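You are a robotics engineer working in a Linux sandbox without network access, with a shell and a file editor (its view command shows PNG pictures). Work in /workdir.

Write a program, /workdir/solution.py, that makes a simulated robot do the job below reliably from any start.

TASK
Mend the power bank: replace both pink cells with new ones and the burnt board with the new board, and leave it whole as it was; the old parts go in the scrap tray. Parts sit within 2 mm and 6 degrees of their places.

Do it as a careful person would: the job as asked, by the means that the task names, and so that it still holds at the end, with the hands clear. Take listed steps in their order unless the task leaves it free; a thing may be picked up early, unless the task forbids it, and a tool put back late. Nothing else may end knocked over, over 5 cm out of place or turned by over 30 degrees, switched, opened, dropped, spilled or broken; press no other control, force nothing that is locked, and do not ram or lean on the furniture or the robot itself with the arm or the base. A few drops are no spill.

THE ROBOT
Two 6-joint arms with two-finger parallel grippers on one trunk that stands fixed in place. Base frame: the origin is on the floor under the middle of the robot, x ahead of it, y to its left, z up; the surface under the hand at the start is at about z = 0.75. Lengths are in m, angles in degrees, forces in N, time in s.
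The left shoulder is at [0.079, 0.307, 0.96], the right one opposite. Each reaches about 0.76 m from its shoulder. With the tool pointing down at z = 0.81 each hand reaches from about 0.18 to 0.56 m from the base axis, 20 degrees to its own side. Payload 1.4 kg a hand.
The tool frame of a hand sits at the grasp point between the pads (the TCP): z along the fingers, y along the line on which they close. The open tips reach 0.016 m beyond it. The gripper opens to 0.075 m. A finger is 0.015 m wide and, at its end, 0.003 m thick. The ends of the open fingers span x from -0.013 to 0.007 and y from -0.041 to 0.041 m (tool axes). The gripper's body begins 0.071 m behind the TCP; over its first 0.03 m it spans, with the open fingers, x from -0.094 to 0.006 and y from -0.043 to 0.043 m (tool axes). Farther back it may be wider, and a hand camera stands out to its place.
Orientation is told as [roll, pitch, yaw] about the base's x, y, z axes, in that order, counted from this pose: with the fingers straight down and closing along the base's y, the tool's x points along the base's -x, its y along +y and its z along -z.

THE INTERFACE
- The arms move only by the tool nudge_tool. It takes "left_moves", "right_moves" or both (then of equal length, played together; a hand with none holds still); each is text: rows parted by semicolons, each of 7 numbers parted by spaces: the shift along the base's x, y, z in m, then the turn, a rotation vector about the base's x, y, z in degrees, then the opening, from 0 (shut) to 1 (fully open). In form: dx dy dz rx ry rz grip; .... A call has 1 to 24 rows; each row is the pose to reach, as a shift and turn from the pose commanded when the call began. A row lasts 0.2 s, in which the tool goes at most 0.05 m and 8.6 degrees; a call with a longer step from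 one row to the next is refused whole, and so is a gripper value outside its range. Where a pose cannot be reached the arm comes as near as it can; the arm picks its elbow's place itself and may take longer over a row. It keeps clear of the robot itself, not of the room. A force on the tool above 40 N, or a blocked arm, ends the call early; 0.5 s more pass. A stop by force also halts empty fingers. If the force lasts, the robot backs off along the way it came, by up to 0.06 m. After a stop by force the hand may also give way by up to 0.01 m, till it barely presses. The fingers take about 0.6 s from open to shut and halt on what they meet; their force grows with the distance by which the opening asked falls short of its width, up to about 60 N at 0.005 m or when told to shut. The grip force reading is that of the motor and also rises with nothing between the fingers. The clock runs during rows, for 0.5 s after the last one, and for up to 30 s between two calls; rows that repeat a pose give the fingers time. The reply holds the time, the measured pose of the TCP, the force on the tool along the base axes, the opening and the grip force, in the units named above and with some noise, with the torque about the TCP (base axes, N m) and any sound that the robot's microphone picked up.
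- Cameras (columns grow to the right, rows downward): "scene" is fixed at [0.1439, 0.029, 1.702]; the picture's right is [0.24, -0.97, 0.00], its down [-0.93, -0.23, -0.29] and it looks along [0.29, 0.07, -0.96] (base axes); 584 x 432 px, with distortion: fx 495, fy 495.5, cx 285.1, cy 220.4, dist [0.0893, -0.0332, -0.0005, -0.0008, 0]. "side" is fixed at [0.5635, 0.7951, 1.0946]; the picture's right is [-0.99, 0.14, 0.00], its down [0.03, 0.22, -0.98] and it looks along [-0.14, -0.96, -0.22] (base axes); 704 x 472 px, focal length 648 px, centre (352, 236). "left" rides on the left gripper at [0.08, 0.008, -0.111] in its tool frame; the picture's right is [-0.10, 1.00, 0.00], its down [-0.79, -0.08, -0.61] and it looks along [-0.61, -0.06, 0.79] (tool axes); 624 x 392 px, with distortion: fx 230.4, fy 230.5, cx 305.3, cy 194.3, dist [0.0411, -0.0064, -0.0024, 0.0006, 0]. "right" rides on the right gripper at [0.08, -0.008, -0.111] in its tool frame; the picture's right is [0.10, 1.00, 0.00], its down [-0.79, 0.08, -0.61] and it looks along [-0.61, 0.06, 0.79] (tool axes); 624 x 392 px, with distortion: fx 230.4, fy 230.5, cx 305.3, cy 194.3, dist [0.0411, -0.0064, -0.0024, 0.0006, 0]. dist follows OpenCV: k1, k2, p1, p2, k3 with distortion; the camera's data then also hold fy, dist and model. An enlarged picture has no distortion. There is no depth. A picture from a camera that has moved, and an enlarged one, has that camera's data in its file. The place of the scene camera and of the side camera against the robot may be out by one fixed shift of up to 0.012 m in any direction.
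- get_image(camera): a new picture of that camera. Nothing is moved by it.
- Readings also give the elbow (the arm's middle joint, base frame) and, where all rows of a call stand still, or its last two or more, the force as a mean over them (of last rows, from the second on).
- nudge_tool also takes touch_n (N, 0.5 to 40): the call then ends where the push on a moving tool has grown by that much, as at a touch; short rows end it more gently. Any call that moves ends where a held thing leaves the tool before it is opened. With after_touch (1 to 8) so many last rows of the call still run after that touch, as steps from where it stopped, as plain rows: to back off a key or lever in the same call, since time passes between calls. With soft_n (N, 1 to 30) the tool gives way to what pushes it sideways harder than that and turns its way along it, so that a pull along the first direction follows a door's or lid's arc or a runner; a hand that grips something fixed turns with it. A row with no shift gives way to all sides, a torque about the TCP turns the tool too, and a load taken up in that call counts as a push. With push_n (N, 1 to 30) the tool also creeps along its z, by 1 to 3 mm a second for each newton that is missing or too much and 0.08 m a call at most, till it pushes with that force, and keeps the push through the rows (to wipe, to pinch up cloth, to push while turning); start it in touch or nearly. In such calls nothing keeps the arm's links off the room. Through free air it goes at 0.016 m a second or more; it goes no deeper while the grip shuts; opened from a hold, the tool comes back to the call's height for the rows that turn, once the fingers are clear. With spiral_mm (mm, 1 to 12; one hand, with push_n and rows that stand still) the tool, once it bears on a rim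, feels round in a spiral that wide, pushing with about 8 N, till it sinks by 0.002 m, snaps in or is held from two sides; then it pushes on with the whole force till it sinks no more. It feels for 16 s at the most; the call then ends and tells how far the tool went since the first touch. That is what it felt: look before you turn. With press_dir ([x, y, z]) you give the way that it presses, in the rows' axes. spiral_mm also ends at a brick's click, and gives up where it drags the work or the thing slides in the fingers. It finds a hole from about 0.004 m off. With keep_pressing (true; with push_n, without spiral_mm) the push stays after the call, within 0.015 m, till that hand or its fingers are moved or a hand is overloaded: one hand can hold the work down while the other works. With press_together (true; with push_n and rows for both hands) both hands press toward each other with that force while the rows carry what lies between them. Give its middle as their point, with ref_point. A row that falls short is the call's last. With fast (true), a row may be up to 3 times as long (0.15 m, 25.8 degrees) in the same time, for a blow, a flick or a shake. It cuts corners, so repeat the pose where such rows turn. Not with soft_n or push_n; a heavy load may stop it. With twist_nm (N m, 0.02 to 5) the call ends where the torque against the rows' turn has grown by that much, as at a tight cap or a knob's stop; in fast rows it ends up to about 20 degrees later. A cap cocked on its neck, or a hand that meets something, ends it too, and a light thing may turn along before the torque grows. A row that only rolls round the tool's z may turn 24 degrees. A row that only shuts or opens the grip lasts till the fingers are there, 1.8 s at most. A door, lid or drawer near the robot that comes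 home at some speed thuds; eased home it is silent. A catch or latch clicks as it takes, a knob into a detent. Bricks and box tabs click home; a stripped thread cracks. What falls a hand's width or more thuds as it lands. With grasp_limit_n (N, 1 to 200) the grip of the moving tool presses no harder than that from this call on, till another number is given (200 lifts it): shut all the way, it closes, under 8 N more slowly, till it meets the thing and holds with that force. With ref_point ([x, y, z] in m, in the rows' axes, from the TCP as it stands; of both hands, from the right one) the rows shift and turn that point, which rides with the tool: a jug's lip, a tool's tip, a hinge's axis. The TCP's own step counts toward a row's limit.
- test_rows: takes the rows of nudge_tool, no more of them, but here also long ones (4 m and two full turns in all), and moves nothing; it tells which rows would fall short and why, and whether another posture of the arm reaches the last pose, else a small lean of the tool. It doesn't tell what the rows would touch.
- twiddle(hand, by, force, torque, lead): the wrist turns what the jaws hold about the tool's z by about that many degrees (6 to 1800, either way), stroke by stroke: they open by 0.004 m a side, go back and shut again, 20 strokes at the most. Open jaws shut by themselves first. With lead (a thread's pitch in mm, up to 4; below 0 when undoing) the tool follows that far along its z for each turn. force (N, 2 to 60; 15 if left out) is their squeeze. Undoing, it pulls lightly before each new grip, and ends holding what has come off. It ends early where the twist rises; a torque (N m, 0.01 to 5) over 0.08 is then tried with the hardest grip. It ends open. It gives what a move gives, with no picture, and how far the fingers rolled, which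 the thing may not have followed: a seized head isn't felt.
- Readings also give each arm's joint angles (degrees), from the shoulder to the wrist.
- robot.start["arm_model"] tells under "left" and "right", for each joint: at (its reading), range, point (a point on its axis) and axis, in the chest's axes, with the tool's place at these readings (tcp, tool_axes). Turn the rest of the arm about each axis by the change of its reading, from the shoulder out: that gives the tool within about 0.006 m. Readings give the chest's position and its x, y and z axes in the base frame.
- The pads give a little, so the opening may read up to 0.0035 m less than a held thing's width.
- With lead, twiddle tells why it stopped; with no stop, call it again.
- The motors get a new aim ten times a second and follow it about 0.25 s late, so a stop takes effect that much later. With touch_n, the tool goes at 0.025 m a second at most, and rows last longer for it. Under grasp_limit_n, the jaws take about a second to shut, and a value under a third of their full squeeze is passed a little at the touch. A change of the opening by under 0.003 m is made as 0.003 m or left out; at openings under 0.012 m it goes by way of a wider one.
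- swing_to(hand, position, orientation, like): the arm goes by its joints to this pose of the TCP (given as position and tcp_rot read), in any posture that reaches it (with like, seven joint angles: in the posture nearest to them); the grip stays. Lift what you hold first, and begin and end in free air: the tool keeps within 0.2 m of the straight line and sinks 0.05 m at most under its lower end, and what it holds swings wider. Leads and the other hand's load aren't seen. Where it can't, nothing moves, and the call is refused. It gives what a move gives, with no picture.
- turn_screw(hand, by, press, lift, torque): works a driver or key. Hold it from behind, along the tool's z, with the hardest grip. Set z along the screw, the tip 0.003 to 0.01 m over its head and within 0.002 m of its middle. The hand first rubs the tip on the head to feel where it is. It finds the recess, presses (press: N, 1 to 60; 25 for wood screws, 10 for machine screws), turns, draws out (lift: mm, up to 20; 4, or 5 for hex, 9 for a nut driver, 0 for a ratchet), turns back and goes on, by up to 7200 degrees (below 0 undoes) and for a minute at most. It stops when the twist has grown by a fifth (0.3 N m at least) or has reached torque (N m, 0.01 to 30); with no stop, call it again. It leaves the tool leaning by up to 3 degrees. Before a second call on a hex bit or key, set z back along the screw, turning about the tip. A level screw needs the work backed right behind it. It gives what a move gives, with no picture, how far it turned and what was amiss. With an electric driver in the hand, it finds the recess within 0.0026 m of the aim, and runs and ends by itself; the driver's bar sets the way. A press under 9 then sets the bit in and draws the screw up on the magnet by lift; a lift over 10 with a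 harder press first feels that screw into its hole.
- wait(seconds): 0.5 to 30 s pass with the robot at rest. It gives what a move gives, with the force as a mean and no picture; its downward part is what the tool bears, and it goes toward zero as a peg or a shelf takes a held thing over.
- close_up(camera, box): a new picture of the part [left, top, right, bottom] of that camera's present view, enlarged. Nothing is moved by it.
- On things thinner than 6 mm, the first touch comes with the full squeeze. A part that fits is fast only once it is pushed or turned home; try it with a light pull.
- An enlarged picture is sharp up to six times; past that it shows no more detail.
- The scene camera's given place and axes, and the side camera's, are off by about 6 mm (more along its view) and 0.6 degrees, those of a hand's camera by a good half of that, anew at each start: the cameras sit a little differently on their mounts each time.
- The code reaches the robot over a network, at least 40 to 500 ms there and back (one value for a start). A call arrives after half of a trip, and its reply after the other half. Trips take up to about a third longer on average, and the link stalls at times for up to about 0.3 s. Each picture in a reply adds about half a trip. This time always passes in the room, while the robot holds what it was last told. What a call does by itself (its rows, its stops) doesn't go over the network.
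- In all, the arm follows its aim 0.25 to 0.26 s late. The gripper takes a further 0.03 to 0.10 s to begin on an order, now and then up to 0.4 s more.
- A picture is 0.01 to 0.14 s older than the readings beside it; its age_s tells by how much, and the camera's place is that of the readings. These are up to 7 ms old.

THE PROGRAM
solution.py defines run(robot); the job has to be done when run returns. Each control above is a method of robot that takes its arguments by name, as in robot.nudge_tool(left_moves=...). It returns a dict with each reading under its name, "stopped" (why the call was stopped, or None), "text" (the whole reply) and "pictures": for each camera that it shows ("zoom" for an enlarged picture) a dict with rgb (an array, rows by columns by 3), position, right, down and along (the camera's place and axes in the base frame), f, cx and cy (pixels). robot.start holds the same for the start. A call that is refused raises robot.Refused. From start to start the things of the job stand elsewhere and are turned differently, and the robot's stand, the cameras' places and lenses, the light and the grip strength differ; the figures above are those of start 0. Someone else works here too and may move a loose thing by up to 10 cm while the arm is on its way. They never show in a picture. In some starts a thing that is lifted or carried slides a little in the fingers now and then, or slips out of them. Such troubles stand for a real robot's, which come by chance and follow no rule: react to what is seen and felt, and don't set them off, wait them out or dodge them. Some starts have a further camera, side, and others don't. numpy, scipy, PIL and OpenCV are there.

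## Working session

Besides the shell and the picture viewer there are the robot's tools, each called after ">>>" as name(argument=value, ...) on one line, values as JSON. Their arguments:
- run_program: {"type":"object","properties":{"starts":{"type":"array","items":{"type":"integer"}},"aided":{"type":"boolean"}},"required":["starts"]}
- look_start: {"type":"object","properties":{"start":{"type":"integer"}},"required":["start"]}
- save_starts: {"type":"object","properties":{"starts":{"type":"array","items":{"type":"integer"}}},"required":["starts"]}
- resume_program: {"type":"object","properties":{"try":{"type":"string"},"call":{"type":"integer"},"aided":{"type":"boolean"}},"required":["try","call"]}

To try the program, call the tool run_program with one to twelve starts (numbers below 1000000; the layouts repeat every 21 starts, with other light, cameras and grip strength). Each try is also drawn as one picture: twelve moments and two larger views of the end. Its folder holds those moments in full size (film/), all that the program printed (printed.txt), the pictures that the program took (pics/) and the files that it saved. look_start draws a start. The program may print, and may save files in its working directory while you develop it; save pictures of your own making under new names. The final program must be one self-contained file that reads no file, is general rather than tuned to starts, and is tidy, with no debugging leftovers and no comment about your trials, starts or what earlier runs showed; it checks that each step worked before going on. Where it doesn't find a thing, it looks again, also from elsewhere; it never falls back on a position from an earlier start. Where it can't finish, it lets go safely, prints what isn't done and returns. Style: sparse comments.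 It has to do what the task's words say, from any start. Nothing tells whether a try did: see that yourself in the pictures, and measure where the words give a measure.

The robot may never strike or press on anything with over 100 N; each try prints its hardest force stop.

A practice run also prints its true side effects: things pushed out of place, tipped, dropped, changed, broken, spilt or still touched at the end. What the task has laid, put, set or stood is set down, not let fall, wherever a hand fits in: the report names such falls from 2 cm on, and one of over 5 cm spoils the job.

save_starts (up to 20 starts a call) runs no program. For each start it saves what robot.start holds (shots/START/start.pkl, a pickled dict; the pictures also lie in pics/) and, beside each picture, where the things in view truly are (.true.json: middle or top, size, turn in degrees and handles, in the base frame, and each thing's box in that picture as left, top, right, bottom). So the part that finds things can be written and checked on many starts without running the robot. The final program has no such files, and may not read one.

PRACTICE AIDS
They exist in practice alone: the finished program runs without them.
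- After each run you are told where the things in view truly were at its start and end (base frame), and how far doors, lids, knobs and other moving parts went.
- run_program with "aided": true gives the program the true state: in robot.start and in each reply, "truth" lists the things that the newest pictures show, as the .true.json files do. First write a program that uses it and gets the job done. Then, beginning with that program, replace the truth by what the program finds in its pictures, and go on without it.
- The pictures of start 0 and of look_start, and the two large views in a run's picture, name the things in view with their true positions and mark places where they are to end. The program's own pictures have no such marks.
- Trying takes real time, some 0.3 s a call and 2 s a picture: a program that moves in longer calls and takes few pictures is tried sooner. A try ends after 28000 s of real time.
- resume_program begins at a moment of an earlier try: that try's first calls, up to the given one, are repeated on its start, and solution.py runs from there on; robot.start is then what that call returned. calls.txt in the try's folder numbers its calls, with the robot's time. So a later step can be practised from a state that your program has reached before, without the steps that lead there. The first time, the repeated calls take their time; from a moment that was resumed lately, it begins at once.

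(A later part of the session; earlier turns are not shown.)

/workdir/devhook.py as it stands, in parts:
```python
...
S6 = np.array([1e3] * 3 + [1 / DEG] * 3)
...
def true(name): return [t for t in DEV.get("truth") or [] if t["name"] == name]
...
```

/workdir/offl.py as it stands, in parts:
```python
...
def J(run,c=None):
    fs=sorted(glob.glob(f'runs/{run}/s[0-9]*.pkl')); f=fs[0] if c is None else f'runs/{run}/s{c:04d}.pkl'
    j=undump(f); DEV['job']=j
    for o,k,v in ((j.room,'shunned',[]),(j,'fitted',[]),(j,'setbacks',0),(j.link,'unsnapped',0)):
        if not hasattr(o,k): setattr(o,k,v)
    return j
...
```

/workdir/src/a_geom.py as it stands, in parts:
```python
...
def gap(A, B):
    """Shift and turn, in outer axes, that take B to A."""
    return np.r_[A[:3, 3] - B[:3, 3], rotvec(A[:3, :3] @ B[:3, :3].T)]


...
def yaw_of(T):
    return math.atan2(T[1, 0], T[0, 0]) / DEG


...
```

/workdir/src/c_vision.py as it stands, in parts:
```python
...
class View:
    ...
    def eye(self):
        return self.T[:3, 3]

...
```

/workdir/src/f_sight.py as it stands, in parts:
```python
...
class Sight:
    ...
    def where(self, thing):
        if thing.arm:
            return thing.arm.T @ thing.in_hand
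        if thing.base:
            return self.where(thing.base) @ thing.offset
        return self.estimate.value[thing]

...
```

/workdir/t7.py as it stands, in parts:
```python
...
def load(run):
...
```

```bash
cd /workdir; grep -n "MOVED\|surprise\|^AT" runs/062_start155/log.txt | cut -c1-150; ls runs/062_start155 | head; cat runs/062_start155/printed.txt | head -30
```

```text
46:    surprise power bank [20.4 20.4 0. 0. 0. 2.7]
53:    surprise power bank [22.5 22.5 0. 0. 0. 1.3]
70:    surprise lid [5.4 5.4 0. 0. 0. 2.1]
76:    surprise power bank [25.6 25.6 0. 0. 0. 0.8]
83:    surprise power bank [26.9 26.9 0. 0. 0. 1.5]
105:    surprise power bank [24.3 24.3 0. 0. 0. 0.9]
112:    surprise power bank [25.1 25.1 0. 0. 0. 0.7]
134:    surprise pink cell [23.6 23.6 0. 0. 0. 1.2]
200:    surprise power bank [21. 21. 0. 0. 0. 0.6]
207:    surprise power bank [22.7 22.7 0. 0. 0. 1. ]
221:    surprise scrap tray [19.6 19.6 0. 0. 0. 1.6]
235:    surprise pink cell [21.4 21.4 0. 0. 0. 1.3]
249:    surprise scrap tray [21.3 21.3 0. 0. 0. 1.4]
282:    surprise power bank [5.7 5.7 0. 0. 0. 0.9]
313:    surprise power bank [20.8 20.8 0. 0. 0. 0.9]
321:    surprise power bank [20.5 20.5 0. 0. 0. 0.7]
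337:    surprise scrap tray [21.5 21.5 0. 0. 0. 1.1]
343:  MOVED red scrap tray [-4. 4. 0.] c498-499
346:  MOVED red scrap tray [-4. 2. 0.] c502-503
450:    surprise lid [3.5 3.5 0. 0. 0. 1.2]
481:    surprise power bank [19.3 19.3 0. 0. 0. 1.1]
495:AT lid lid [431. -72. 759.] -147 err [-0.8 4.6] -2
496:AT cell clip clip [420. -80. 760.] -147 err [-0.4 5. ] -1
497:AT pink cell  [ 548. -166. 766.] -167 err [13.2 1.7] -1
498:AT pink cell  [ 551. -193. 763.] 10 err [13.1 0.6] -1
499:AT burnt board  [ 560. -150. 754.] -67 err [36.2 -7.7] 0
500:AT power bank  [420. -80. 751.] -147 err [-0.4 5. ] -2
501:AT scrap tray  [ 561. -176. 750.] 8
502:AT new cell left cell [428. -93. 763.] -147 err [-0.8 5.5] -1
503:AT new cell right cell [411. -67. 763.] -147 err [-0.4 5.2] -1
504:AT new board board [462. -52. 759.] -147 err [-0.4 3.8] 0
calls.txt
f0001.jpg
f0001.pkl
f0002.jpg
f0002.pkl
f0003.jpg
f0003.pkl
f0004.jpg
f0004.pkl
f0005.jpg
Setback: a pose is out of reach
The power bank is mended.
troubles 1 calls 702 pics 185 real 780 cpu 105
```

```bash
cd /workdir; cat src/i_job.py
```

```text
# ---------------------------------------------------------------- the job

WHOLE = (0.17, 0.76), (-0.38, 0.45)
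PATIENCE = 20
LOOKOUTS = np.array([(5, -20, 88, 84, 90, 100), (30, -15, 88, 84, 90, 0), (35, -15, 88, 84, 90, 100)], float)


def around(T, reach):
    return [(v - reach, v + reach) for v in T[:2, 3]]


class Job:
    def __init__(self, robot):
        self.sight = Sight(robot)
        self.room = Room(self.sight)
        self.planner = Planner(self.sight, self.room)
        self.case, self.link, self.arms = self.sight.case, self.sight.link, self.planner.arms
        self.tray = Thing("scrap tray", "tray", TRAY)
        self.lid, self.clip = Thing("lid", "lid", LID), Thing("cell clip", "clip", CLIP)
        self.old = {"left cell": Thing("pink cell", "cell", OLD_CELL), "right cell": Thing("pink cell", "cell", OLD_CELL),
                    "board": Thing("burnt board", "board", OLD_BOARD)}
        self.new = {"left cell": Thing("new cell", "cell", NEW_CELL), "right cell": Thing("new cell", "cell", NEW_CELL),
                    "board": Thing("new board", "board", NEW_BOARD)}
        for seat, part in {"lid": self.lid, "clip": self.clip, **self.old}.items():
            part.rides(self.case, SEATS[seat], seat)
            self.sight.things.append(part)
        self.home = self.station = self.holder = None
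        self.attempt = self.watched = self.pulled = None
        self.pushable, self.setbacks = [], 0
        self.finger_views = dict.fromkeys(HANDS, 0)

    # ---- getting about

    def go(self, arm, q):
        arm.glide(list(self.room.way(arm, q) - arm.error))
        if arm.adrift:
            arm.settle()

    def park(self, arm):
        if not arm.load and np.abs(arm.aim - PARK).max() > 3:
            self.go(arm, PARK + arm.error)

    def travel(self, arm, T):
        other = self.planner.other(arm)
        if other is not self.holder:
            self.park(other)
        self.go(arm, ik(arm.hand, T))

    def study_fingers(self, arm):
        if not arm.load and self.finger_views[arm.hand] < 3:
            self.finger_views[arm.hand] += self.sight.see_fingers(arm)

    # ---- finding things

    def survey(self):
        for arm in self.arms:
            arm.settle()
            self.study_fingers(arm)
            arm.glide([np.r_[arm.joints[0], PARK[1:5], arm.joints[5]]])
        for arm in self.arms:
            arm.opening = 25
            arm.glide([PARK])
            self.study_fingers(arm)
        self.spot_things(self.room.chart("scene"))
        for arm in self.arms:
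            self.room.chart(arm.hand)
            arm.glide([LOOKOUTS[0]])
            for thing in (self.case, self.tray):
                if not thing.lost and self.sight.lens(arm.hand).shows(self.sight.where(thing)[:3, 3], 20):
                    self.sight.look(arm.hand, thing)
            self.spot_things(self.room.chart(arm.hand))
            arm.glide([PARK])
        self.room.discount_things()
        self.room.refresh()
        self.known(self.case, self.tray)

    def spot_things(self, view):
        for thing in (self.case, self.tray, *self.new.values()):
            if thing.lost:
                self.sight.spot(view, thing, WHOLE)

    def viewpoints(self):
        """Cameras to look with, one after another: as they stand, with the arms out of the way, then from elsewhere."""
        yield from (arm.hand for arm in self.arms if arm.T[2, 3] < 1.0)
        for arm in self.arms:
            self.park(arm)
        yield "scene"
        for q, arm in itertools.product(LOOKOUTS, self.arms):
            other = self.planner.other(arm)
            if not arm.load and clash(balls(arm.hand, q[None], OPEN), balls(other.hand, other.q[None], OPEN)) < 1:
                arm.glide([q])
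                yield arm.hand
                arm.glide([PARK])

    def find(self, thing):
        windows = [WHOLE]
        if thing in self.sight.things:
            windows.insert(0, around(self.sight.where(thing), 0.16))
        for window in windows:
            for camera in self.viewpoints():
                if self.sight.spot(self.sight.overview(camera), thing, window):
                    return
        raise Trouble("the %s cannot be found" % thing.name)

    def check(self, arm, thing, stray=0.2):
        if not self.sight.look(arm.hand, thing, stray):
            raise Missing(thing)

    # ---- single steps

    def approach(self, arm, goal, watch):
        """Come to 30 mm over goal(), which follows what the hand's camera learns of the thing watched."""
        self.attempt, self.watched = (arm, goal()), watch
        if arm.load:
            heights = [44, 30] if watch else [30]
        else:
            heights = [110, 60, 30] if self.sight.doubt(arm.hand, watch) > 7 * MM else [60, 30]
        self.travel(arm, arm.above(goal(), heights[0]))
        self.study_fingers(arm)
        for height in heights:
            if height != heights[0]:
                arm.move(arm.above(goal(), height))
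            if watch:
                self.check(arm, watch, 3 if height == heights[0] else 0.3)
        if norm(gap(goal(), self.attempt[1])[:3]) > 0.03:
            raise Trouble("the %s has been moved" % watch.name)

    def descend(self, arm, goal, watch, stops, looks=()):
        """Creep down until the hand bears on something; returns how many mm it is then over goal()."""
        for height in stops:
            arm.creep(arm.above(goal(), height))
            if arm.force[2] < -5.5:
                break
            if height in looks:
                self.sight.look(arm.hand, watch)
        return gap(arm.T, goal())[2] / MM

    def rise(self, arm, height):
        arm.move(arm.above(arm.T, height))

    def close_on(self, arm, thing, leg):
        """Grip a thing; returns its pose in the tool's frame."""
        watch = thing.base if thing.seat else thing

        def goal():
            return self.sight.where(thing) @ leg.roll @ leg.grasp

        opening, width = gape(thing, yaw_of(leg.roll)), GRIPS[thing.kind][4]
        arm.opening = opening
        self.approach(arm, goal, watch)
        self.descend(arm, goal, watch, (23, 17, 11, 7, 4, 2, 0), (17, 7))
        for slack in (1.0, 1.0, 1.2, 1.5, 1.8):
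            miss = gap(goal(), arm.T) / MM
            if (norm(miss[:2]) > 1.5 * slack or abs(miss[2]) > 1.2 * slack) and arm.force[2] > -5.5:
                arm.creep(goal())
        if gap(arm.T, goal())[2] > 3 * MM:
            raise Trouble("the fingers do not get down beside the %s" % thing.name)
        arm.grip(0)
        if thing.seat and arm.width > width + 2:
            # A fingertip has caught the wall of the case as well.
            arm.grip(opening)
            self.rise(arm, 2)
            arm.grip(0)
        if not -3 < arm.width - width < 4:
            arm.grip(opening)
            raise Trouble("the fingers missed the %s" % thing.name)
        in_hand = inv(arm.T) @ self.sight.where(thing) @ leg.roll
        return nudged(inv(leg.grasp), gap(in_hand, inv(leg.grasp)) * (1, 0, 1, 0, 1, 0))

    def check_load(self, arm):
        thing = arm.load
        return self.sight.measure_held(self.sight.snap(arm.hand, apply(self.sight.where(thing), thing.shape.corners), 0.008), thing)

    def pick_up(self, thing, leg):
        in_hand = self.close_on(leg.arm, thing, leg)
        if thing is self.case:
            self.note_home()
        thing.taken(leg.arm, in_hand)
        self.rise(leg.arm, 30)
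        if not self.check_load(leg.arm) and thing is self.case and not self.setbacks:
            self.put_below(leg.arm)
            raise Trouble("the %s slid in the fingers" % thing.name)

    def put_below(self, arm):
        """Lay what a hand holds on whatever is right under it."""
        height = (arm.T[2, 3] - TABLE) / MM
        floor = shifted(arm.T, -height * MM * UP)
        self.descend(arm, lambda: floor, None, np.arange(height, 0, -5))
        self.release(arm)
        arm.load.freed()
        self.rise(arm, 50)

    def lean_on(self, arm, spot):
        """Rest the shut fingertips on a spot of the case."""
        def goal():
            return self.sight.where(self.case) @ spot

        arm.opening = 0
        self.approach(arm, goal, self.case)
        if self.descend(arm, goal, self.case, (18, 9, 3, -2, -5)) > 8:
            raise Trouble("something is in the way of the fingertips")

    def hold_case(self, arm, hold, newtons):
        self.lean_on(arm, hold)
        self.holder = arm
        arm.press(newtons)
        if abs(gap(arm.T, self.sight.where(self.case) @ hold)[2]) > 0.015:
            raise Trouble("the hand missed the end of the case")

    def let_case_go(self):
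        arm, self.holder = self.holder, None
        if arm:
            arm.relax()
            self.rise(arm, 18)
            self.park(arm)

    def empty_seats(self):
        return len(SEATS) - sum(part.seat is not None for part in self.sight.things)

    def pull_out(self, part, leg):
        arm, holder = leg.arm, self.planner.other(leg.arm)
        self.hold_case(holder, leg.hold, min(HOLD_N[part.kind] + 4 * part.stuck, 26))
        self.pulled = part, part.seat
        in_hand = self.close_on(arm, part, leg)
        start, aim = arm.T, fk(arm.hand, arm.aim)
        unsnapped = min(self.link.unsnapped, self.empty_seats())
        for lift in range(8, 81, 8):
            arm.glide([ik(arm.hand, arm.above(aim, lift))])
            moved, popped = gap(arm.T, start), self.link.unsnapped > unsnapped
            # A hand that rises with no pop is tipping the case.
            if moved[2] > (0.009 if popped else 0.005) or not popped and norm(moved[:2]) > 0.012:
                break
        if not popped or moved[2] < 0.009 or arm.width < GRIPS[part.kind][4] - 5:
            part.stuck += 1
            self.note_home()
            arm.glide([ik(arm.hand, aim)], 0.012)
            self.release(arm, gape(part))
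            raise Trouble("the %s did not come loose" % part.name)
        part.taken(arm, in_hand)
        part.stuck = 0
        self.link.unsnapped = max(self.link.unsnapped, self.empty_seats())
        arm.move(arm.above(start, 36))
        self.let_case_go()
        self.check_load(arm)

    def release(self, arm, opening=None):
        """Open a little with no force on the thing held."""
        arm.relax()
        arm.grip(opening or arm.width + 10)

    def set_down(self, thing, target, base=None):
        arm = thing.arm
        offset = inv(self.sight.where(base)) @ target if base else target

        def goal():
            return (self.sight.where(base) @ offset if base else target) @ inv(thing.in_hand)

        self.approach(arm, goal, base)
        # A second early touch is put down to the thing having slid in the fingers, unless it may be the tray's rim.
        slack = 7 if not thing.balked else 21 if base else 26
        if self.descend(arm, goal, base, (20, 12, 6, 2, -2, -4)) > slack:
            thing.balked += 1
            raise Trouble("something is in the way of the %s" % thing.name)
        for _ in range(3):
            height = arm.T[2, 3]
            arm.press(4)
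            if arm.T[2, 3] > height - 1.5 * MM:
                break
        else:
            raise Trouble("nothing bears the %s there" % thing.name)
        T = self.sight.where(thing)
        self.release(arm)
        if base:
            thing.rides(base, inv(self.sight.where(base)) @ T)
        else:
            self.sight.note(thing, flat(*T[:2, 3], target[2, 3], yaw_of(T)), sigmas(2, 0.5, 0.3, 2))
        self.rise(arm, 50)
        if tilt_of(target) > 45:
            thing.lost = True
        elif not base:
            self.check(arm, thing)

    def push_home(self, arm, unsnapped):
        """Press harder and harder until fewer catches than so many are open."""
        for newtons in (6, 12, 18, 25):
            if self.link.unsnapped < unsnapped:
                break
            arm.press(newtons)
        return self.link.unsnapped < unsnapped

    def put_in(self, part, seat):
        arm = part.arm
        for attempt, shift in enumerate((0, 0, -0.8, 0.8)):
            def goal():
                return self.sight.where(self.case) @ shifted(SEATS[seat], (shift * MM, 0, 0)) @ inv(part.in_hand)

            if attempt == 0:
                self.approach(arm, goal, self.case)
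            else:
                arm.move(arm.above(goal(), 28))
                self.check(arm, self.case, 1)
            unsnapped = self.link.unsnapped
            height = self.descend(arm, goal, self.case, (24, 19, 14, 10, 7, 4, 1, -2), (19, 10))
            # A cell sticks between its contacts and would lift the case: if it is not home, it is left to a fingertip.
            if height < 8 and (self.push_home(arm, unsnapped) or part.kind == "cell"):
                break
            arm.relax()
        else:
            raise Trouble("the %s does not snap in" % part.name)
        grasp = inv(part.in_hand)
        self.release(arm)
        part.rides(self.case, SEATS[seat], seat)
        self.pushable += [part, part]
        self.sight.look(arm.hand, self.case, 1)
        for height in (6, 45):
            arm.move(arm.above(self.sight.where(part) @ grasp, height))
        self.check(arm, self.case, 1)

    def push_again(self, part):
        arm, spot = self.planner.push(part)
        unsnapped = self.link.unsnapped
        self.lean_on(arm, spot)
        self.push_home(arm, unsnapped)
        arm.relax()
        self.rise(arm, 50)
        self.pushable.remove(part)

    # ---- what to do next

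    def carry(self, thing, poses, costs=np.zeros(1), seat=None, base=None, aside=False):
        """Do the next part of bringing a thing to one of the poses; True once it is there."""
        leg = self.planner.leg(thing, poses, costs, seat is not None, aside)
        if thing.seat:
            self.pull_out(thing, leg)
        elif not thing.arm:
            self.pick_up(thing, leg)
        elif leg.last and seat:
            self.put_in(thing, seat)
            return True
        else:
            self.set_down(thing, leg.target, base if leg.last else None)
            return leg.last
        return False

    def to_seat(self, part, seat, aside=False):
        return self.carry(part, (self.sight.where(self.case) @ SEATS[seat])[None], seat=seat, aside=aside)

    def to_tray(self, parts):
        """Work on the first of these old parts; if it stays lost, the rest of the job goes on without it."""
        self.known(self.tray)
        if parts[0].lost and self.setbacks >= 4:
            self.sight.things.remove(parts[0])
            return
        self.known(parts[0])
        if parts[0].base is not self.tray:
            self.carry(parts[0], *self.planner.in_tray(parts, self.tray), base=self.tray)

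    def lay_aside(self, thing, lean=0):
        """Bring a thing to bare mat nearby; leaning far enough, it drops onto its next face as it is let go."""
        here, tipped = self.sight.where(thing), turn(1, -lean)
        if lean:
            tipped[2, 3] = -apply(tipped, thing.shape.corners)[:, 2].min()
        poses, costs = self.planner.spots(thing, 1500, lambda poses: 20 * apart(poses, here), 0.03 if lean else 0.01)
        self.carry(thing, poses @ tipped, costs + 20 * apart(poses, here))

    def known(self, *things):
        for thing in things:
            if thing.lost:
                self.find(thing)
                if thing in self.old.values():
                    self.book_scrap(thing)

    def book_scrap(self, part):
        """An old part that lies within the tray's walls is where it belongs."""
        tray, T = self.sight.where(self.tray), self.sight.where(part)
        if outline_gap(apply(T, footprint(part.shape)), tray, TRAY.low, TRAY.high).max() < 3 * MM:
            part.rides(self.tray, inv(tray) @ T)

    def inspect_tray(self):
        """See where the old parts have come to rest; cells roll."""
        for arm in self.arms:
            self.park(arm)
        view = self.sight.overview("scene")
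        for part in self.old.values():
            if part.base is self.tray and self.sight.spot(view, part, around(self.sight.where(part), 0.05)):
                self.book_scrap(part)

    def step(self):
        """Take the next step; False when none is left."""
        load = next((arm.load for arm in self.arms if arm.load), None)
        if load and self.setbacks >= 3:
            self.lay_aside(load)
            return True
        self.known(self.case, self.lid, self.clip)
        scrap = [part for part in self.old.values() if part.base is not self.tray and part in self.sight.things]
        seats = [seat for seat in self.old if self.old[seat] in scrap or not self.new[seat].seat]
        fallen = [part for part in self.sight.things
                  if not (part.lost or part.base or part.arm) and self.sight.on_case(part, self.sight.where(part))]
        covers = [part for part in (self.lid, self.clip) if part.arm or part.seat or part in fallen]
        unlatched = self.link.unsnapped > self.empty_seats() and not self.pulled
        loose = [part for part in self.pushable if unlatched and (part is self.lid or not self.lid.seat)]
        if self.station is None and not (load or loose or fallen):
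            self.choose_station(seats)
        if loose and not load:
            self.push_again(loose[-1])
        elif self.station is not None:
            if self.carry(self.case, self.station[None]):
                self.station = None
        elif seats and covers:
            self.to_seat(covers[0], covers[0].kind, aside=True)
        elif seats and self.old[seats[0]] in scrap:
            self.to_tray(scrap)
        elif seats:
            self.known(self.new[seats[0]])
            if self.to_seat(self.new[seats[0]], seats[0]):
                self.inspect_tray()
        elif not (self.clip.seat and self.lid.seat):
            part = self.lid if self.clip.seat else self.clip
            if part.shape in FALLEN_GRIPS:
                self.lay_aside(part, 65)
            else:
                self.to_seat(part, part.kind)
        elif self.case.arm or self.case_astray():
            poses = np.array([shifted(self.home, (x, y, 0)) for x, y in itertools.product((0, -0.01, 0.01), repeat=2)])
            if self.carry(self.case, poses, self.room.berth(self.case, poses) + 50 * apart(poses, self.home)):
                self.home = None
        else:
            return False
        return True

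    def choose_station(self, seats):
        """Decide whether the case has to be shifted for the work that is left."""
        pulls = {part.seat: part for part in (self.lid, self.clip, *self.old.values()) if part.seat and seats}
        if pulls:
            self.station = self.planner.station(pulls, 13 if self.lid.seat else 25)
        elif self.setbacks and not self.lid.seat:
            self.station = self.planner.station({"lid": self.lid}, 25)

    def note_home(self):
        """Remember where the case lay before the hands first shifted it."""
        if self.home is None:
            self.home = self.sight.where(self.case)

    def case_astray(self):
        if self.home is None:
            return False
        moved = gap(self.sight.where(self.case), self.home)
        return norm(moved[:2]) > 0.02 or abs(moved[5]) > 12 * DEG

    def trace(self, part, seat):
        """A part that came loose but is not in the hand has fallen back into its seat, or lies elsewhere."""
        part.rides(self.case, SEATS[seat], seat)
        if self.link.unsnapped <= self.empty_seats():
            return
        self.find(part)
        off = gap(self.sight.where(part), self.sight.where(self.case) @ SEATS[seat])
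        askew = min(abs(off[5]), math.pi - abs(off[5])) if part is self.clip else abs(off[5])
        if norm(off[:2]) < 7 * MM and askew < 10 * DEG and part.shape not in FALLEN_GRIPS:
            part.rides(self.case, SEATS[seat], seat)

    def recover(self):
        """After a step that failed: take note of what has fallen, and lift the hands off the work."""
        if self.attempt:
            self.room.shunned.append(self.attempt)
        for arm in self.arms:
            thing = arm.load
            if thing and arm.width < thing.width - 5:
                T = self.sight.where(thing)
                self.sight.note(thing, flat(*T[:2, 3], thing.rest, yaw_of(T)), sigmas(40, 3, 3, 30))
                thing.lost = True
        for arm in self.arms:
            if arm is not self.holder and arm.T[2, 3] < TABLE + 0.07:
                with contextlib.suppress(Trouble):
                    if arm.force[2] < -4:
                        arm.relax()
                    self.rise(arm, 40)
        with contextlib.suppress(Trouble):
            self.let_case_go()
            if self.pulled and not self.pulled[0].arm:
                self.trace(*self.pulled)
            if self.setbacks in (2, 4) and self.watched and not (self.watched.lost or self.watched.arm):
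                self.find(self.watched)

    def work(self):
        failures = 0
        for _ in range(120):
            self.attempt = self.watched = None
            try:
                if not self.step():
                    return
                self.setbacks, self.pulled = 0, None
            except Trouble as trouble:
                print("Setback:", trouble)
                failures += 1
                self.setbacks += 1
                self.recover()
                if failures == PATIENCE or self.setbacks == 7:
                    raise
        raise Trouble("the work does not come to an end")

    def let_go(self, arm):
        """Lay down what a hand still holds: on free mat if that can be done, else right below."""
        for _ in range(3):
            try:
                if arm.load:
                    self.lay_aside(arm.load)
            except Trouble:
                self.recover()
        if arm.load:
            self.put_below(arm)

    def undone(self):
        wants = [(part.base is self.tray, "the %s is not in the scrap tray" % part.name) for part in self.old.values()]
        wants += [(part.seat, "the %s is not in its place" % part.name) for part in (*self.new.values(), self.clip, self.lid)]
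        wants += [(self.link.unsnapped <= self.empty_seats(), "a part was not heard to snap home"),
                  (not self.case_astray(), "the power bank is not back where it lay")]
        return [words for done, words in wants if not done]

    def mend(self):
        try:
            self.survey()
            self.work()
        except Exception as trouble:
            print("Giving up:", trouble)
        for deed, arm in itertools.product((self.let_go, self.park), self.arms):
            with contextlib.suppress(Trouble):
                deed(arm)
        undone = self.undone()
        print("Not done: %s." % "; ".join(undone) if undone else "The power bank is mended.")


def run(robot):
    Job(robot).mend()
```

```bash
cd /workdir; ls runs/062_start155/pics | head -20; ls runs/062_start155 | grep -v "^f0\|^s0"; ls runs/062_start155/film; head -30 runs/062_start155/calls.txt | cut -c1-150
```

```text
000_left.json
000_left.png
000_right.json
000_right.png
000_scene.json
000_scene.png
000_side.json
000_side.png
002_zoom.json
002_zoom.png
005_zoom.json
005_zoom.png
009_zoom.json
009_zoom.png
012_zoom.json
012_zoom.png
013_scene.json
013_scene.png
014_zoom.json
014_zoom.png
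calls.txt
film
film.png
log.txt
pics
printed.txt
solution.py
00_0s.png
01_33s.png
02_86s.png
03_124s.png
04_176s.png
05_246s.png
06_388s.png
07_531s.png
08_655s.png
09_763s.png
10_914s.png
11_1042s.png
1 0.8 s swing_to
2 1.0 s close_up
3 3.6 s nudge_tool
4 4.4 s swing_to
5 4.6 s close_up
6 7.2 s nudge_tool
7 10.0 s nudge_tool
8 10.2 s close_up
9 12.3 s nudge_tool
10 12.7 s close_up
11 12.9 s get_image
12 13.6 s close_up
13 14.9 s close_up
14 16.3 s close_up
15 17.4 s close_up
16 18.6 s close_up
17 19.2 s get_image
18 23.7 s nudge_tool
19 23.9 s get_image
20 28.2 s nudge_tool
21 28.4 s get_image
22 32.7 s nudge_tool
23 32.9 s close_up
24 34.1 s wait
25 34.3 s close_up
26 34.5 s get_image
27 38.9 s nudge_tool
28 49.9 s nudge_tool
29 52.4 s nudge_tool
30 52.5 s close_up
```

```bash
cd /workdir; cat src/a_geom.py src/b_arm.py
```

```text
"""Mend the power bank: open it, swap both cells and the board, and close it again."""
import contextlib
import copy
import functools
import itertools
import math

import cv2
import numpy as np
from scipy import ndimage
from scipy.spatial import ConvexHull
from scipy.spatial.transform import Rotation

MM = 1e-3
DEG = math.pi / 180
HANDS = ("left", "right")
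SIDE = {"left": 1, "right": -1}
UP = np.array([0.0, 0.0, 1.0])


class Trouble(Exception):
    """A step did not work out."""


class Missing(Trouble):
    """A thing is not where it was thought to be."""

    def __init__(self, thing):
        super().__init__("the %s is not to be seen" % thing.name)
        thing.lost = True


# ---------------------------------------------------------------- poses

def rot(vector):
    return cv2.Rodrigues(np.asarray(vector, float).reshape(3, 1))[0]


def rotvec(R):
    return Rotation.from_matrix(R[:3, :3]).as_rotvec()


def pose(p=(0, 0, 0), R=None):
    T = np.eye(4)
    T[:3, 3] = p
    if R is not None:
        T[:3, :3] = R[:3, :3]
    return T


def turn(axis, degrees):
    a = np.multiply(degrees, DEG)
    i, j = (axis + 1) % 3, (axis + 2) % 3
    T = np.broadcast_to(np.eye(4), a.shape + (4, 4)).copy()
    T[..., i, i] = T[..., j, j] = np.cos(a)
    T[..., i, j], T[..., j, i] = -np.sin(a), np.sin(a)
    return T


def flat(x, y, z, yaw):
    x, y, z, yaw = np.broadcast_arrays(x, y, z, yaw)
    return shifted(turn(2, yaw), np.stack([x, y, z], -1))


def inv(T):
    return pose(-T[:3, :3].T @ T[:3, 3], T[:3, :3].T)


def apply(T, P):
    """Points moved by a pose, or by each of many poses."""
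    return np.asarray(P, float) @ np.swapaxes(T[..., :3, :3], -1, -2) + (T[:3, 3] if T.ndim == 2 else T[..., None, :3, 3])


def shifted(T, d):
    T = T.copy()
    T[..., :3, 3] += d
    return T


def nudged(T, step):
    return pose(T[:3, 3] + step[:3], rot(step[3:]) @ T[:3, :3])


def gap(A, B):
    """Shift and turn, in outer axes, that take B to A."""
    return np.r_[A[:3, 3] - B[:3, 3], rotvec(A[:3, :3] @ B[:3, :3].T)]


def apart(poses, T):
    return np.linalg.norm(poses[..., :2, 3] - T[:2, 3], axis=-1)


def yaw_of(T):
    return math.atan2(T[1, 0], T[0, 0]) / DEG


def tilt_of(T):
    return math.acos(min(1.0, max(-1.0, T[2, 2]))) / DEG


def wrap(degrees):
    return (degrees + 180) % 360 - 180


def norm(v):
    return float(np.linalg.norm(v))


def unit(v):
    v = np.asarray(v, float)
    return v / np.maximum(np.linalg.norm(v, axis=-1, keepdims=True), 1e-12)


def ramp(value, low, high):
    return np.clip((value - low) / (high - low), 0, 1)


class Solid:
    """A convex body, as corners and half-spaces."""

    def __init__(self, corners, planes=None):
        self.corners = np.asarray(corners, float)
        if planes is None:
            planes = np.unique(ConvexHull(self.corners).equations.round(6), axis=0)
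        self.planes = planes

    def at(self, T, grow=0.0):
        n = self.planes[:, :3] @ T[:3, :3].T
        return Solid(apply(T, self.corners), np.c_[n, self.planes[:, 3] - n @ T[:3, 3] - grow])

    def distance(self, P):
        return (P @ self.planes[:, :3].T + self.planes[:, 3]).max(axis=-1)

    def hides(self, eye, P, slack=0.4 * MM):
        ray = P - eye
        start = self.planes[:, :3] @ eye + self.planes[:, 3]
        rate = ray @ self.planes[:, :3].T
        rate[np.abs(rate) < 1e-12] = 1e-12
        t = -start / rate
        enter = np.where(rate < 0, t, 0).max(axis=1)
        leave = np.where(rate > 0, t, 1).min(axis=1)
        return (np.minimum(leave, 1) - enter) * np.linalg.norm(ray, axis=1) > slack


def block(x, y, z):
    """A box from its spans in mm."""
    return Solid(np.array(list(itertools.product(x, y, z))) * MM)


def prism(profile, y):
    return Solid(np.array([(x, side, z) for x, z in profile for side in y]) * MM)


def rod(x, radius):
    a = np.arange(12) * math.pi / 6
    return Solid(np.array([(e, radius * math.cos(t), radius * math.sin(t)) for e in x for t in a]) * MM)


# ---------------------------------------------------------------- the arms

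DOWN = np.diag([-1.0, 1.0, -1.0, 1.0])
WRIST = np.array([-0.044, 0.0, -0.1663])
UPPER, FORE, NECK, BEND = 0.264, 0.2522, 0.074, 13.77
LIMITS = np.array([[-148, 173], [-88, 118], [2, 175], [-88, 88], [2, 178], [-118, 118]], float)
STIFFNESS = np.array([80, 80, 80, 10, 10, 10.0]) * DEG
FRICTION = np.array([0.14, 0.30, 0.15, 0.13, 0.22, 0.2])
OPEN, TIP, MOST_OVERSHOOT = 75.0, 16.0, 0.12
PARK = np.array([-12.0, -20, 88, 84, 90, 0])


def root(hand):
    return np.array([0.06, 0.3 * SIDE[hand], 0.96])


def ik(hand, T):
    """Joint angles for tool poses; out of reach, the arm comes out straight."""
    side = SIDE[hand]
    x, y, z = np.moveaxis(T[..., :3, 3] + T[..., :3, :3] @ WRIST - root(hand), -1, 0)
    heading = np.arctan2(y, x) / DEG
    M = turn(2, -heading) @ T @ DOWN
    pitch, roll = np.arctan2(M[..., 0, 2], M[..., 2, 2]), np.arctan2(M[..., 1, 0], M[..., 1, 1])
    lean = -np.arcsin(np.clip(M[..., 1, 2], -1, 1))
    r, z = np.hypot(x, y) - 0.02 + NECK * np.sin(pitch), z + NECK * np.cos(pitch)
    d = np.hypot(r, z)
    e = np.arccos(np.clip((d * d - UPPER ** 2 - FORE ** 2) / (2 * UPPER * FORE), -1, 1))
    shoulder = 90 - (np.arctan2(z, r) + np.arctan2(FORE * np.sin(e), UPPER + FORE * np.cos(e))) / DEG
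    elbow = BEND + e / DEG
    return np.stack([-side * heading, shoulder, elbow, 180 + pitch / DEG - shoulder - elbow,
                     90 + side * lean / DEG, side * roll / DEG], -1)


def links(hand, q):
    """Tool pose, the joints' places and the joints' axes."""
    side = SIDE[hand]
    q = np.moveaxis(np.asarray(q, float), -1, 0)
    A = turn(2, -side * q[0])
    ahead, across, up = (A[..., :3, i] for i in range(3))
    pitch = q[1] + q[2] + q[3]
    places = [root(hand) + 0 * up]
    for length, rise in ((0.02, 0 * pitch), (UPPER, 90 - q[1]), (FORE, 90 + BEND - q[1] - q[2]), (NECK, 90 - pitch)):
        places.append(places[-1] + length * (ahead * np.cos(rise * DEG)[..., None] + up * np.sin(rise * DEG)[..., None]))
    B = A @ turn(1, pitch - 180)
    T = B @ turn(0, side * (q[4] - 90)) @ turn(2, side * q[5]) @ DOWN
    T[..., :3, 3] = places[-1] - T[..., :3, :3] @ WRIST
    axes = [-side * up, across, across, across, side * B[..., :3, 0], -side * T[..., :3, 2]]
    return T, np.stack(places + places[-1:], -2), np.stack(axes, -2)


def fk(hand, q):
    return links(hand, q)[0]


def jacobian(hand, q):
    T, places, axes = links(hand, q)
    return np.vstack([np.cross(axes, T[:3, 3] - places).T, axes.T])


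def bend(hand, q, force):
    """How far the soft joints must be aimed beyond q for the tool to press with a force."""
    T, places, axes = links(hand, q)
    return np.cross(axes, T[..., None, :3, 3] - places) @ force / STIFFNESS


def overshoot(hand, q, aim):
    return np.linalg.norm(fk(hand, aim)[..., :3, 3] - fk(hand, q)[..., :3, 3], axis=-1)


def posture_cost(q):
    """Grows as joints near their limits or the elbow nears straight."""
    room = np.minimum(q - LIMITS[:, 0] - (0, 0, 30, 0, 0, 0), LIMITS[:, 1] - q + (0, 0, 0, 8, 0, 0))
    return (4 * np.maximum(0, 1.5 - room / 12) ** 2 + 5 * np.maximum(0, 6 - room) + 8 * np.maximum(0, q - LIMITS[:, 1])).sum(-1)


def between(A, B, t):
    return nudged(A, t * gap(B, A))


class Estimate:
    """One Kalman filter for the arms' errors, the cameras' mounts and the places of things."""

    def __init__(self):
        self.P = np.zeros((0, 0))
        self.value, self.slot = {}, {}

    def set(self, key, value, sigma):
        if key not in self.slot:
            self.slot[key] = slice(len(self.P), len(self.P) + 6)
            self.P = np.pad(self.P, (0, 6))
        self.value[key] = value
        self.fade(key, np.zeros(6), sigma)

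    def fade(self, key, keep, sigma):
        s = self.slot[key]
        self.P[s] *= keep[:, None]
        self.P[:, s] *= keep
        self.P[s, s] += np.diag(np.square(sigma))

    def matrix(self, parts):
        H = np.zeros((6, len(self.P)))
        for key, block in parts.items():
            H[:, self.slot[key]] = block
        return H

    def doubt(self, parts):
        H = self.matrix(parts)
        return H @ self.P @ H.T

    def update(self, parts, miss, noise):
        H = self.matrix(parts)
        K = self.P @ H.T @ np.linalg.inv(H @ self.P @ H.T + noise)
        step = K @ miss
        keep = np.eye(len(self.P)) - K @ H
        self.P = keep @ self.P @ keep.T + K @ noise @ K.T
        for key, s in self.slot.items():
            v = self.value[key]
            self.value[key] = nudged(v, step[s]) if v.ndim == 2 else v + step[s]


def sigmas(shift, height, tilt, yaw):
    return np.array([shift * MM, shift * MM, height * MM, tilt * DEG, tilt * DEG, yaw * DEG])


def lever(r):
    """Takes a small motion to the same motion about a point r further on."""
    A = np.eye(6)
    A[:3, 3:] = np.cross(r, np.eye(3))
    return A


class Link:
    """The robot, its latest readings, and how many more catches were heard to open than to close."""

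    def __init__(self, robot):
        self.robot = robot
        self.now = dict(robot.start)
        self.unsnapped = 0

    def call(self, name, **arguments):
        try:
            reply = getattr(self.robot, name)(**arguments)
        except self.robot.Refused as refusal:
            raise Trouble("%s was refused: %s" % (name, refusal))
        self.now.update(reply)
        heard = " ".join(line for line in reply.get("text", "").splitlines() if line.startswith("heard"))
        self.unsnapped += heard.count("pop") - heard.count("snap")
        return reply


class Arm:
    ZERO = np.array([1.2, 1.2, 1.2, 2.5, 1.5, 2.0])
    PLAY = np.array([0.14, 0.08, 0.08, 0.12, 0.12, 0.12])
    PLAY_SPAN = np.array([0.3, 4, 4, 4, 2, 2])

    def __init__(self, link, estimate, hand):
        self.link, self.estimate, self.hand = link, estimate, hand
        self.opening, self.load = OPEN, None
        self.aim, self.lag, self.adrift = self.joints, np.zeros(6), True
        estimate.set((hand, "zero"), np.zeros(6), self.ZERO)
        estimate.set((hand, "play"), np.zeros(6), self.PLAY)
        estimate.set((hand, "mount"), np.eye(4), sigmas(4, 4, 0.4, 0.4))

    @property
    def reading(self):
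        now = self.link.now
        R = Rotation.from_euler("xyz", now[self.hand + "_tcp_rot"], degrees=True).as_matrix()
        return pose(now[self.hand + "_position"], R) @ DOWN

    @property
    def joints(self):
        return ik(self.hand, self.reading)

    @property
    def error(self):
        return self.estimate.value[self.hand, "zero"] + self.estimate.value[self.hand, "play"]

    @property
    def q(self):
        return self.joints + self.error

    @property
    def T(self):
        return fk(self.hand, self.q)

    @property
    def mount(self):
        return self.estimate.value[self.hand, "mount"]

    @property
    def width(self):
        return self.link.now[self.hand + "_gripper_width"] / MM

    @property
    def force(self):
        """The force that the soft joints put on what the tool touches."""
        J = jacobian(self.hand, self.joints)[:3]
        torque = (self.aim - self.joints) * STIFFNESS
        w = 1 / (FRICTION * STIFFNESS)
        return np.linalg.lstsq((J * w).T, torque * w, rcond=None)[0]

    def joints_for(self, T):
        return ik(self.hand, T) - self.error

    def above(self, T, height):
        """The pose so many mm over T, drawn towards the shoulder if the arm would be too straight."""
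        T = shifted(T, UP * height * MM)
        back = unit((root(self.hand) - T[:3, 3]) * (1, 1, 0))
        for _ in range(int((height - 4) / 4)):
            if self.joints_for(T)[2] < 39:
                T = shifted(T, back * MM)
        return T

    def rest(self):
        self.link.call("wait", seconds=0.5)

    def settle(self):
        """Make the commanded pose known again by aiming at the pose that is read."""
        now = self.link.now
        self.aim, self.adrift = self.joints, True
        with contextlib.suppress(Trouble):
            self.link.call("swing_to", hand=self.hand, position=list(now[self.hand + "_position"]),
                           orientation=list(now[self.hand + "_tcp_rot"]), like=list(now[self.hand + "_joint angles"]))
            self.adrift = False

    def play(self, aims):
        """Run through joint aims, one row each."""
        before, stopped = self.joints, None
        for i in range(0, len(aims), 18):
            start = fk(self.hand, self.aim)
            rows = [np.r_[gap(fk(self.hand, q), start) / np.repeat([1, DEG], 3), self.opening / OPEN]
                    for q in aims[i:i + 18]]
            text = "; ".join(" ".join("%.6f" % v for v in row) for row in rows)
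            reply = self.link.call("nudge_tool", **{self.hand + "_moves": text})
            self.aim = aims[i:i + 18][-1]
            stopped = reply["stopped"] or ("out of reach" if "out of reach" in reply["text"] else None)
            if stopped:
                self.settle()
                break
        keep = np.exp(-np.abs(self.joints - before) / self.PLAY_SPAN)
        self.estimate.value[self.hand, "play"] *= keep
        self.estimate.fade((self.hand, "play"), keep, self.PLAY * np.sqrt(1 - keep ** 2))
        if self.load and self.opening == 0 and self.width < self.load.width - 5:
            raise Trouble("the %s slipped from the fingers" % self.load.name)
        if stopped:
            raise Trouble("the %s arm was stopped: %s" % (self.hand, stopped))

    def glide(self, corners, step=0.03, least=3):
        """Move the aim through joint-space corners, easing in and out."""
        knots = [self.aim]
        for corner in corners:
            knots += list(np.linspace(knots[-1], np.clip(corner, *LIMITS.T), 9)[1:])
        poses = [fk(self.hand, q) for q in knots]
        moves = np.array([gap(b, a) for a, b in zip(poses, poses[1:])])
        turns = np.maximum(np.linalg.norm(moves[:, 3:], axis=1) / DEG, np.abs(np.diff(knots, axis=0)).max(1))
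        rows = np.maximum(np.linalg.norm(moves[:, :3], axis=1) / step, turns / min(6.5, step / 0.0035))
        way = np.r_[0, np.cumsum(rows + 1e-9)]
        count = max(least, math.ceil(way[-1]) + 2)
        speed = np.minimum(np.minimum(np.arange(1, count + 1), np.arange(count, 0, -1)), 3)
        stops = np.cumsum(speed) / speed.sum() * way[-1]
        self.play(list(np.array([np.interp(stops, way, column) for column in np.array(knots).T]).T))

    def move(self, T, step=0.012):
        """Take the tool along a straight line to T, leading the joints by their friction."""
        start = self.T
        if posture_cost(self.joints_for(T)) > 70:
            raise Trouble("a pose is out of reach")
        count = 1 + int(norm(gap(T, start)[:3]) / 0.01)
        path = [self.joints_for(between(start, T, (i + 1) / count)) for i in range(count)]
        self.lag = np.clip((path[-1] - self.joints) / 0.5, -1, 1) * FRICTION
        self.glide([q + self.lag for q in path], step)

    def creep(self, T, gain=0.6):
        """A short step to T that makes up for how the joints have been trailing their aim."""
        self.lag += gain * (self.aim - self.joints - self.lag)
        self.glide([self.joints_for(T) + self.lag], 0.004, 2)

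    def press(self, newtons):
        """Bear down on what the tool touches."""
        q = self.joints
        lead = bend(self.hand, q, -newtons * UP)
        self.glide([q + lead * min(1, MOST_OVERSHOOT / overshoot(self.hand, q, q + lead))], 0.012)

    def relax(self):
        self.press(2)
        self.glide([self.joints], 0.02)

    def grip(self, opening):
        self.opening = min(OPEN, max(0.0, opening))
        self.play([self.aim] * 3)
```

```bash
cd /workdir; python3 -c "
import cv2,numpy as np
a=cv2.imread('runs/062_start155/pics/000_scene.png');b=cv2.imread('runs/062_start155/pics/013_scene.png')
cv2.imwrite('v/a.png',np.hstack([a,b]))"
```

```text
(no output)
```

View /workdir/v/a.png

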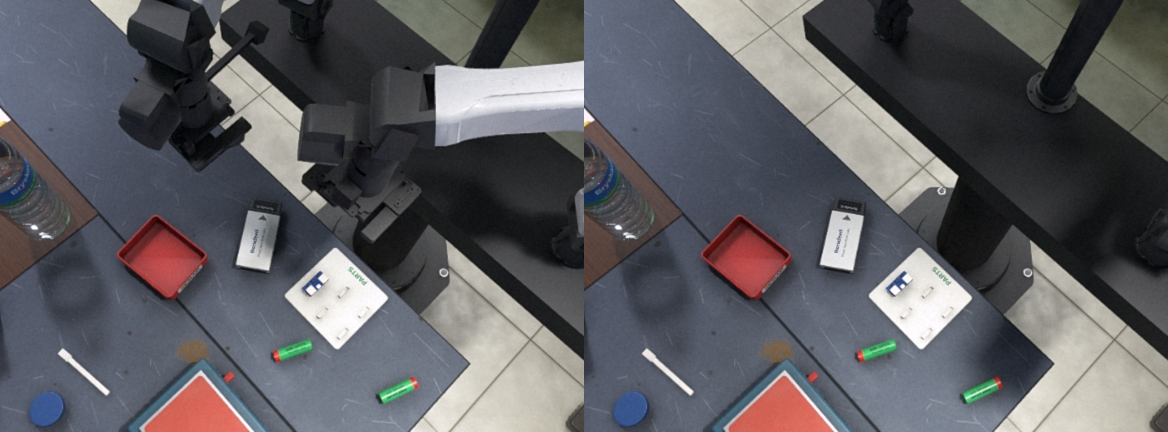

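```bash
cd /workdir; cat offl.py; ls runs/062_start155/s*.pkl | head -5; grep -n "AT\|MOVED" runs/062_start155/log.txt | head -3
```

```text
# offline: load a state dump with the current sources
from dev import *
import types
G={'__name__':'sol'}
import glob
exec(''.join(open(f).read() for f in sorted(glob.glob('src/*.py')))+open('devhook.py').read(),G)
globals().update({k:G[k] for k in G if not k.startswith('__')})
def J(run,c=None):
    fs=sorted(glob.glob(f'runs/{run}/s[0-9]*.pkl')); f=fs[0] if c is None else f'runs/{run}/s{c:04d}.pkl'
    j=undump(f); DEV['job']=j
    for o,k,v in ((j.room,'shunned',[]),(j,'fitted',[]),(j,'setbacks',0),(j.link,'unsnapped',0)):
        if not hasattr(o,k): setattr(o,k,v)
    return j
def F(run,i):
    d=undump(f'runs/{run}/f{i:04d}.pkl'); v=d['v']; v.rgb=cv2.imdecode(v.rgb,1).astype(np.float32)
    d['full']=d['shape']
    if d['shape'] is CASE:
        sh=[s for s in d['seats'] if s[1]=='lid'] or d['seats']; d['full']=CASE.joined([(a,SEATS[b]) for a,b in sh])
    return d
def fits(pat,what):
    import re
    for lg in sorted(glob.glob(f'runs/{pat}/log.txt')):
        for l in open(lg):
            m=re.match(r'    f(\d+) (\w) (.*) (-?\d\.\d\d) (\d+) ',l)
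            if m and re.search(what,m[3]): yield lg.split('/')[1],int(m[1]),m[2],m[3],float(m[4])
runs/062_start155/s0027.pkl
runs/062_start155/s0047.pkl
runs/062_start155/s0060.pkl
runs/062_start155/s0105.pkl
runs/062_start155/s0118.pkl
343:  MOVED red scrap tray [-4. 4. 0.] c498-499
346:  MOVED red scrap tray [-4. 2. 0.] c502-503
495:AT lid lid [431. -72. 759.] -147 err [-0.8 4.6] -2
```

>>> save_starts(starts=[155,134])

```text
shots/155: start.pkl, pics/000_scene.true.json, pics/000_right.true.json, pics/000_left.true.json, pics/000_side.true.json
shots/134: start.pkl, pics/000_scene.true.json, pics/000_right.true.json, pics/000_left.true.json, pics/000_side.true.json
```

```bash
cd /workdir; cat > t27.py <<'E'
from offl import *
import json
for st in (155,134):
    t=json.load(open(f'shots/{st}/pics/000_scene.true.json'))
    t=t if isinstance(t,list) else t.get('things',t)
    for x in t:
        if any(w in x['name'] for w in('case','tray','new')): print(st,x['name'],x.get('centre'),x.get('yaw'))
for c in (27,47,60,105,118):
    j=J('062_start155',c)
    print(c,[(t.name,(j.sight.where(t)[:3,3]*1e3).round(),round(yaw_of(j.sight.where(t)))) for t in j.sight.things if not t.base], j.home is not None and j.home[:3,3]*1e3)
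    for a in j.arms: print('   ',a.hand,j.sight.estimate.value[a.hand,'zero'], np.sqrt(np.diag(j.sight.estimate.P)[j.sight.estimate.slot[a.hand,'zero']]), gap(a.mount,np.eye(4))*S6)
    print('   scene',gap(j.sight.estimate.value['scene'],j.sight.lenses['scene'].T)*S6)
E
python3 t27.py
```

```text
155 power bank case [0.383, -0.085, 0.763] -144.0
155 new board [0.375, 0.048, 0.766] -90.0
155 new green cell [0.482, 0.102, 0.759] -25.0
155 new green cell [0.402, 0.265, 0.759] 160.0
155 scrap tray None -172.0
155 white spares tray [0.363, 0.088, 0.756] -90.0
155 red scrap tray [0.535, -0.17, 0.765] -172.0
134 power bank case [0.383, -0.085, 0.763] -144.0
134 new board [0.375, 0.048, 0.766] -90.0
134 new green cell [0.482, 0.102, 0.759] -25.0
134 new green cell [0.402, 0.265, 0.759] 160.0
134 scrap tray None -172.0
134 white spares tray [0.363, 0.088, 0.756] -90.0
134 red scrap tray [0.535, -0.17, 0.765] -172.0
27 [('power bank', array([399., -80., 750.]), -144), ('scrap tray', array([ 548., -167.,  750.]), 8), ('new cell', array([497., 105., 760.]), -25), ('new cell', array([416., 267., 759.]), 160), ('new board', array([389.,  50., 758.]), -90)] False
    left [0. 0. 0. 0. 0. 0.] [1.2 1.2 1.2 2.5 1.5 2. ] [-7.8 -1.3  9.8 -0.1 -0.1 -0.1]
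    right [-0.3  0.4  0.3  0.6  0.8 -0.4] [1.  0.9 1.  1.3 0.9 1.1] [-0.6  1.6  1.2 -0.   0.1 -0.2]
   scene [-1.   0.6 -5.3  0.5 -0.4 -0.1]
47 [('power bank', array([401., -80., 771.]), -147), ('scrap tray', array([ 552., -171.,  750.]), 8), ('new cell', array([502., 102., 760.]), -25), ('new cell', array([421., 264., 758.]), 160), ('new board', array([394.,  48., 758.]), -90)] [404.4 -83.6 750. ]
    left [-0.1  0.3  0.3 -3.9  1.8  0.6] [0.7 0.5 1.  0.8 0.5 1.5] [-7.8 -1.4 10.  -0.1 -0.1 -0.1]
    right [-0.4  0.6  0.4  0.1  1.  -0.5] [1.  0.9 1.  1.1 0.8 1. ] [-0.6  1.6  1.2 -0.   0.1 -0.2]
   scene [ 0.7 -0.5 -5.4  0.3 -0.6 -0.2]
60 [('power bank', array([400., -63., 750.]), -110), ('scrap tray', array([ 552., -171.,  750.]), 8), ('new cell', array([502., 102., 760.]), -25), ('new cell', array([421., 264., 758.]), 160), ('new board', array([394.,  48., 758.]), -90)] [404.4 -83.6 750. ]
    left [-0.2  0.3  0.3 -3.9  1.8  0.7] [0.3 0.5 0.9 0.7 0.4 1.1] [-7.8 -1.4 10.  -0.1 -0.1 -0.1]
    right [-0.4  0.6  0.4  0.1  1.  -0.5] [1.  0.9 1.  0.9 0.8 1. ] [-0.6  1.6  1.2 -0.   0.1 -0.2]
   scene [ 0.7 -0.5 -5.4  0.4 -0.6 -0.2]
105 [('lid', array([402., -50., 792.]), -109), ('power bank', array([399., -62., 750.]), -109), ('scrap tray', array([ 550., -174.,  750.]), 7), ('new cell', array([502.,  99., 760.]), -26), ('new cell', array([423., 262., 758.]), 159), ('new board', array([394.,  46., 758.]), -91)] [404.4 -83.6 750. ]
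    left [-0.3  0.2  0.2 -4.   1.3  1. ] [0.3 0.4 0.8 0.6 0.4 1. ] [-7.8 -1.4 10.  -0.1 -0.1 -0.1]
    right [ 0.5  0.8 -0.5  1.1  2.1  0.9] [0.7 0.6 0.8 0.6 0.5 0.7] [-0.5  1.9  1.4  0.   0.2 -0. ]
   scene [ 0.7 -1.5 -5.8  0.2 -0.6 -0.7]
118 [('lid', array([426., 198., 749.]), -14), ('power bank', array([402., -65., 750.]), -108), ('scrap tray', array([ 551., -175.,  750.]), 7), ('new cell', array([503.,  98., 760.]), -26), ('new cell', array([424., 261., 758.]), 159), ('new board', array([395.,  45., 758.]), -91)] [404.4 -83.6 750. ]
    left [-0.2  0.7 -0.8 -4.1  1.6  2.2] [0.3 0.4 0.7 0.5 0.3 0.8] [-7.8 -1.4  9.9 -0.  -0.2 -0.1]
    right [ 0.6  0.8 -0.5  1.1  2.2  0.9] [0.7 0.6 0.8 0.6 0.5 0.7] [-0.5  1.9  1.4  0.   0.2 -0. ]
   scene [ 1.  -1.8 -6.1  0.2 -0.7 -0.7]
```

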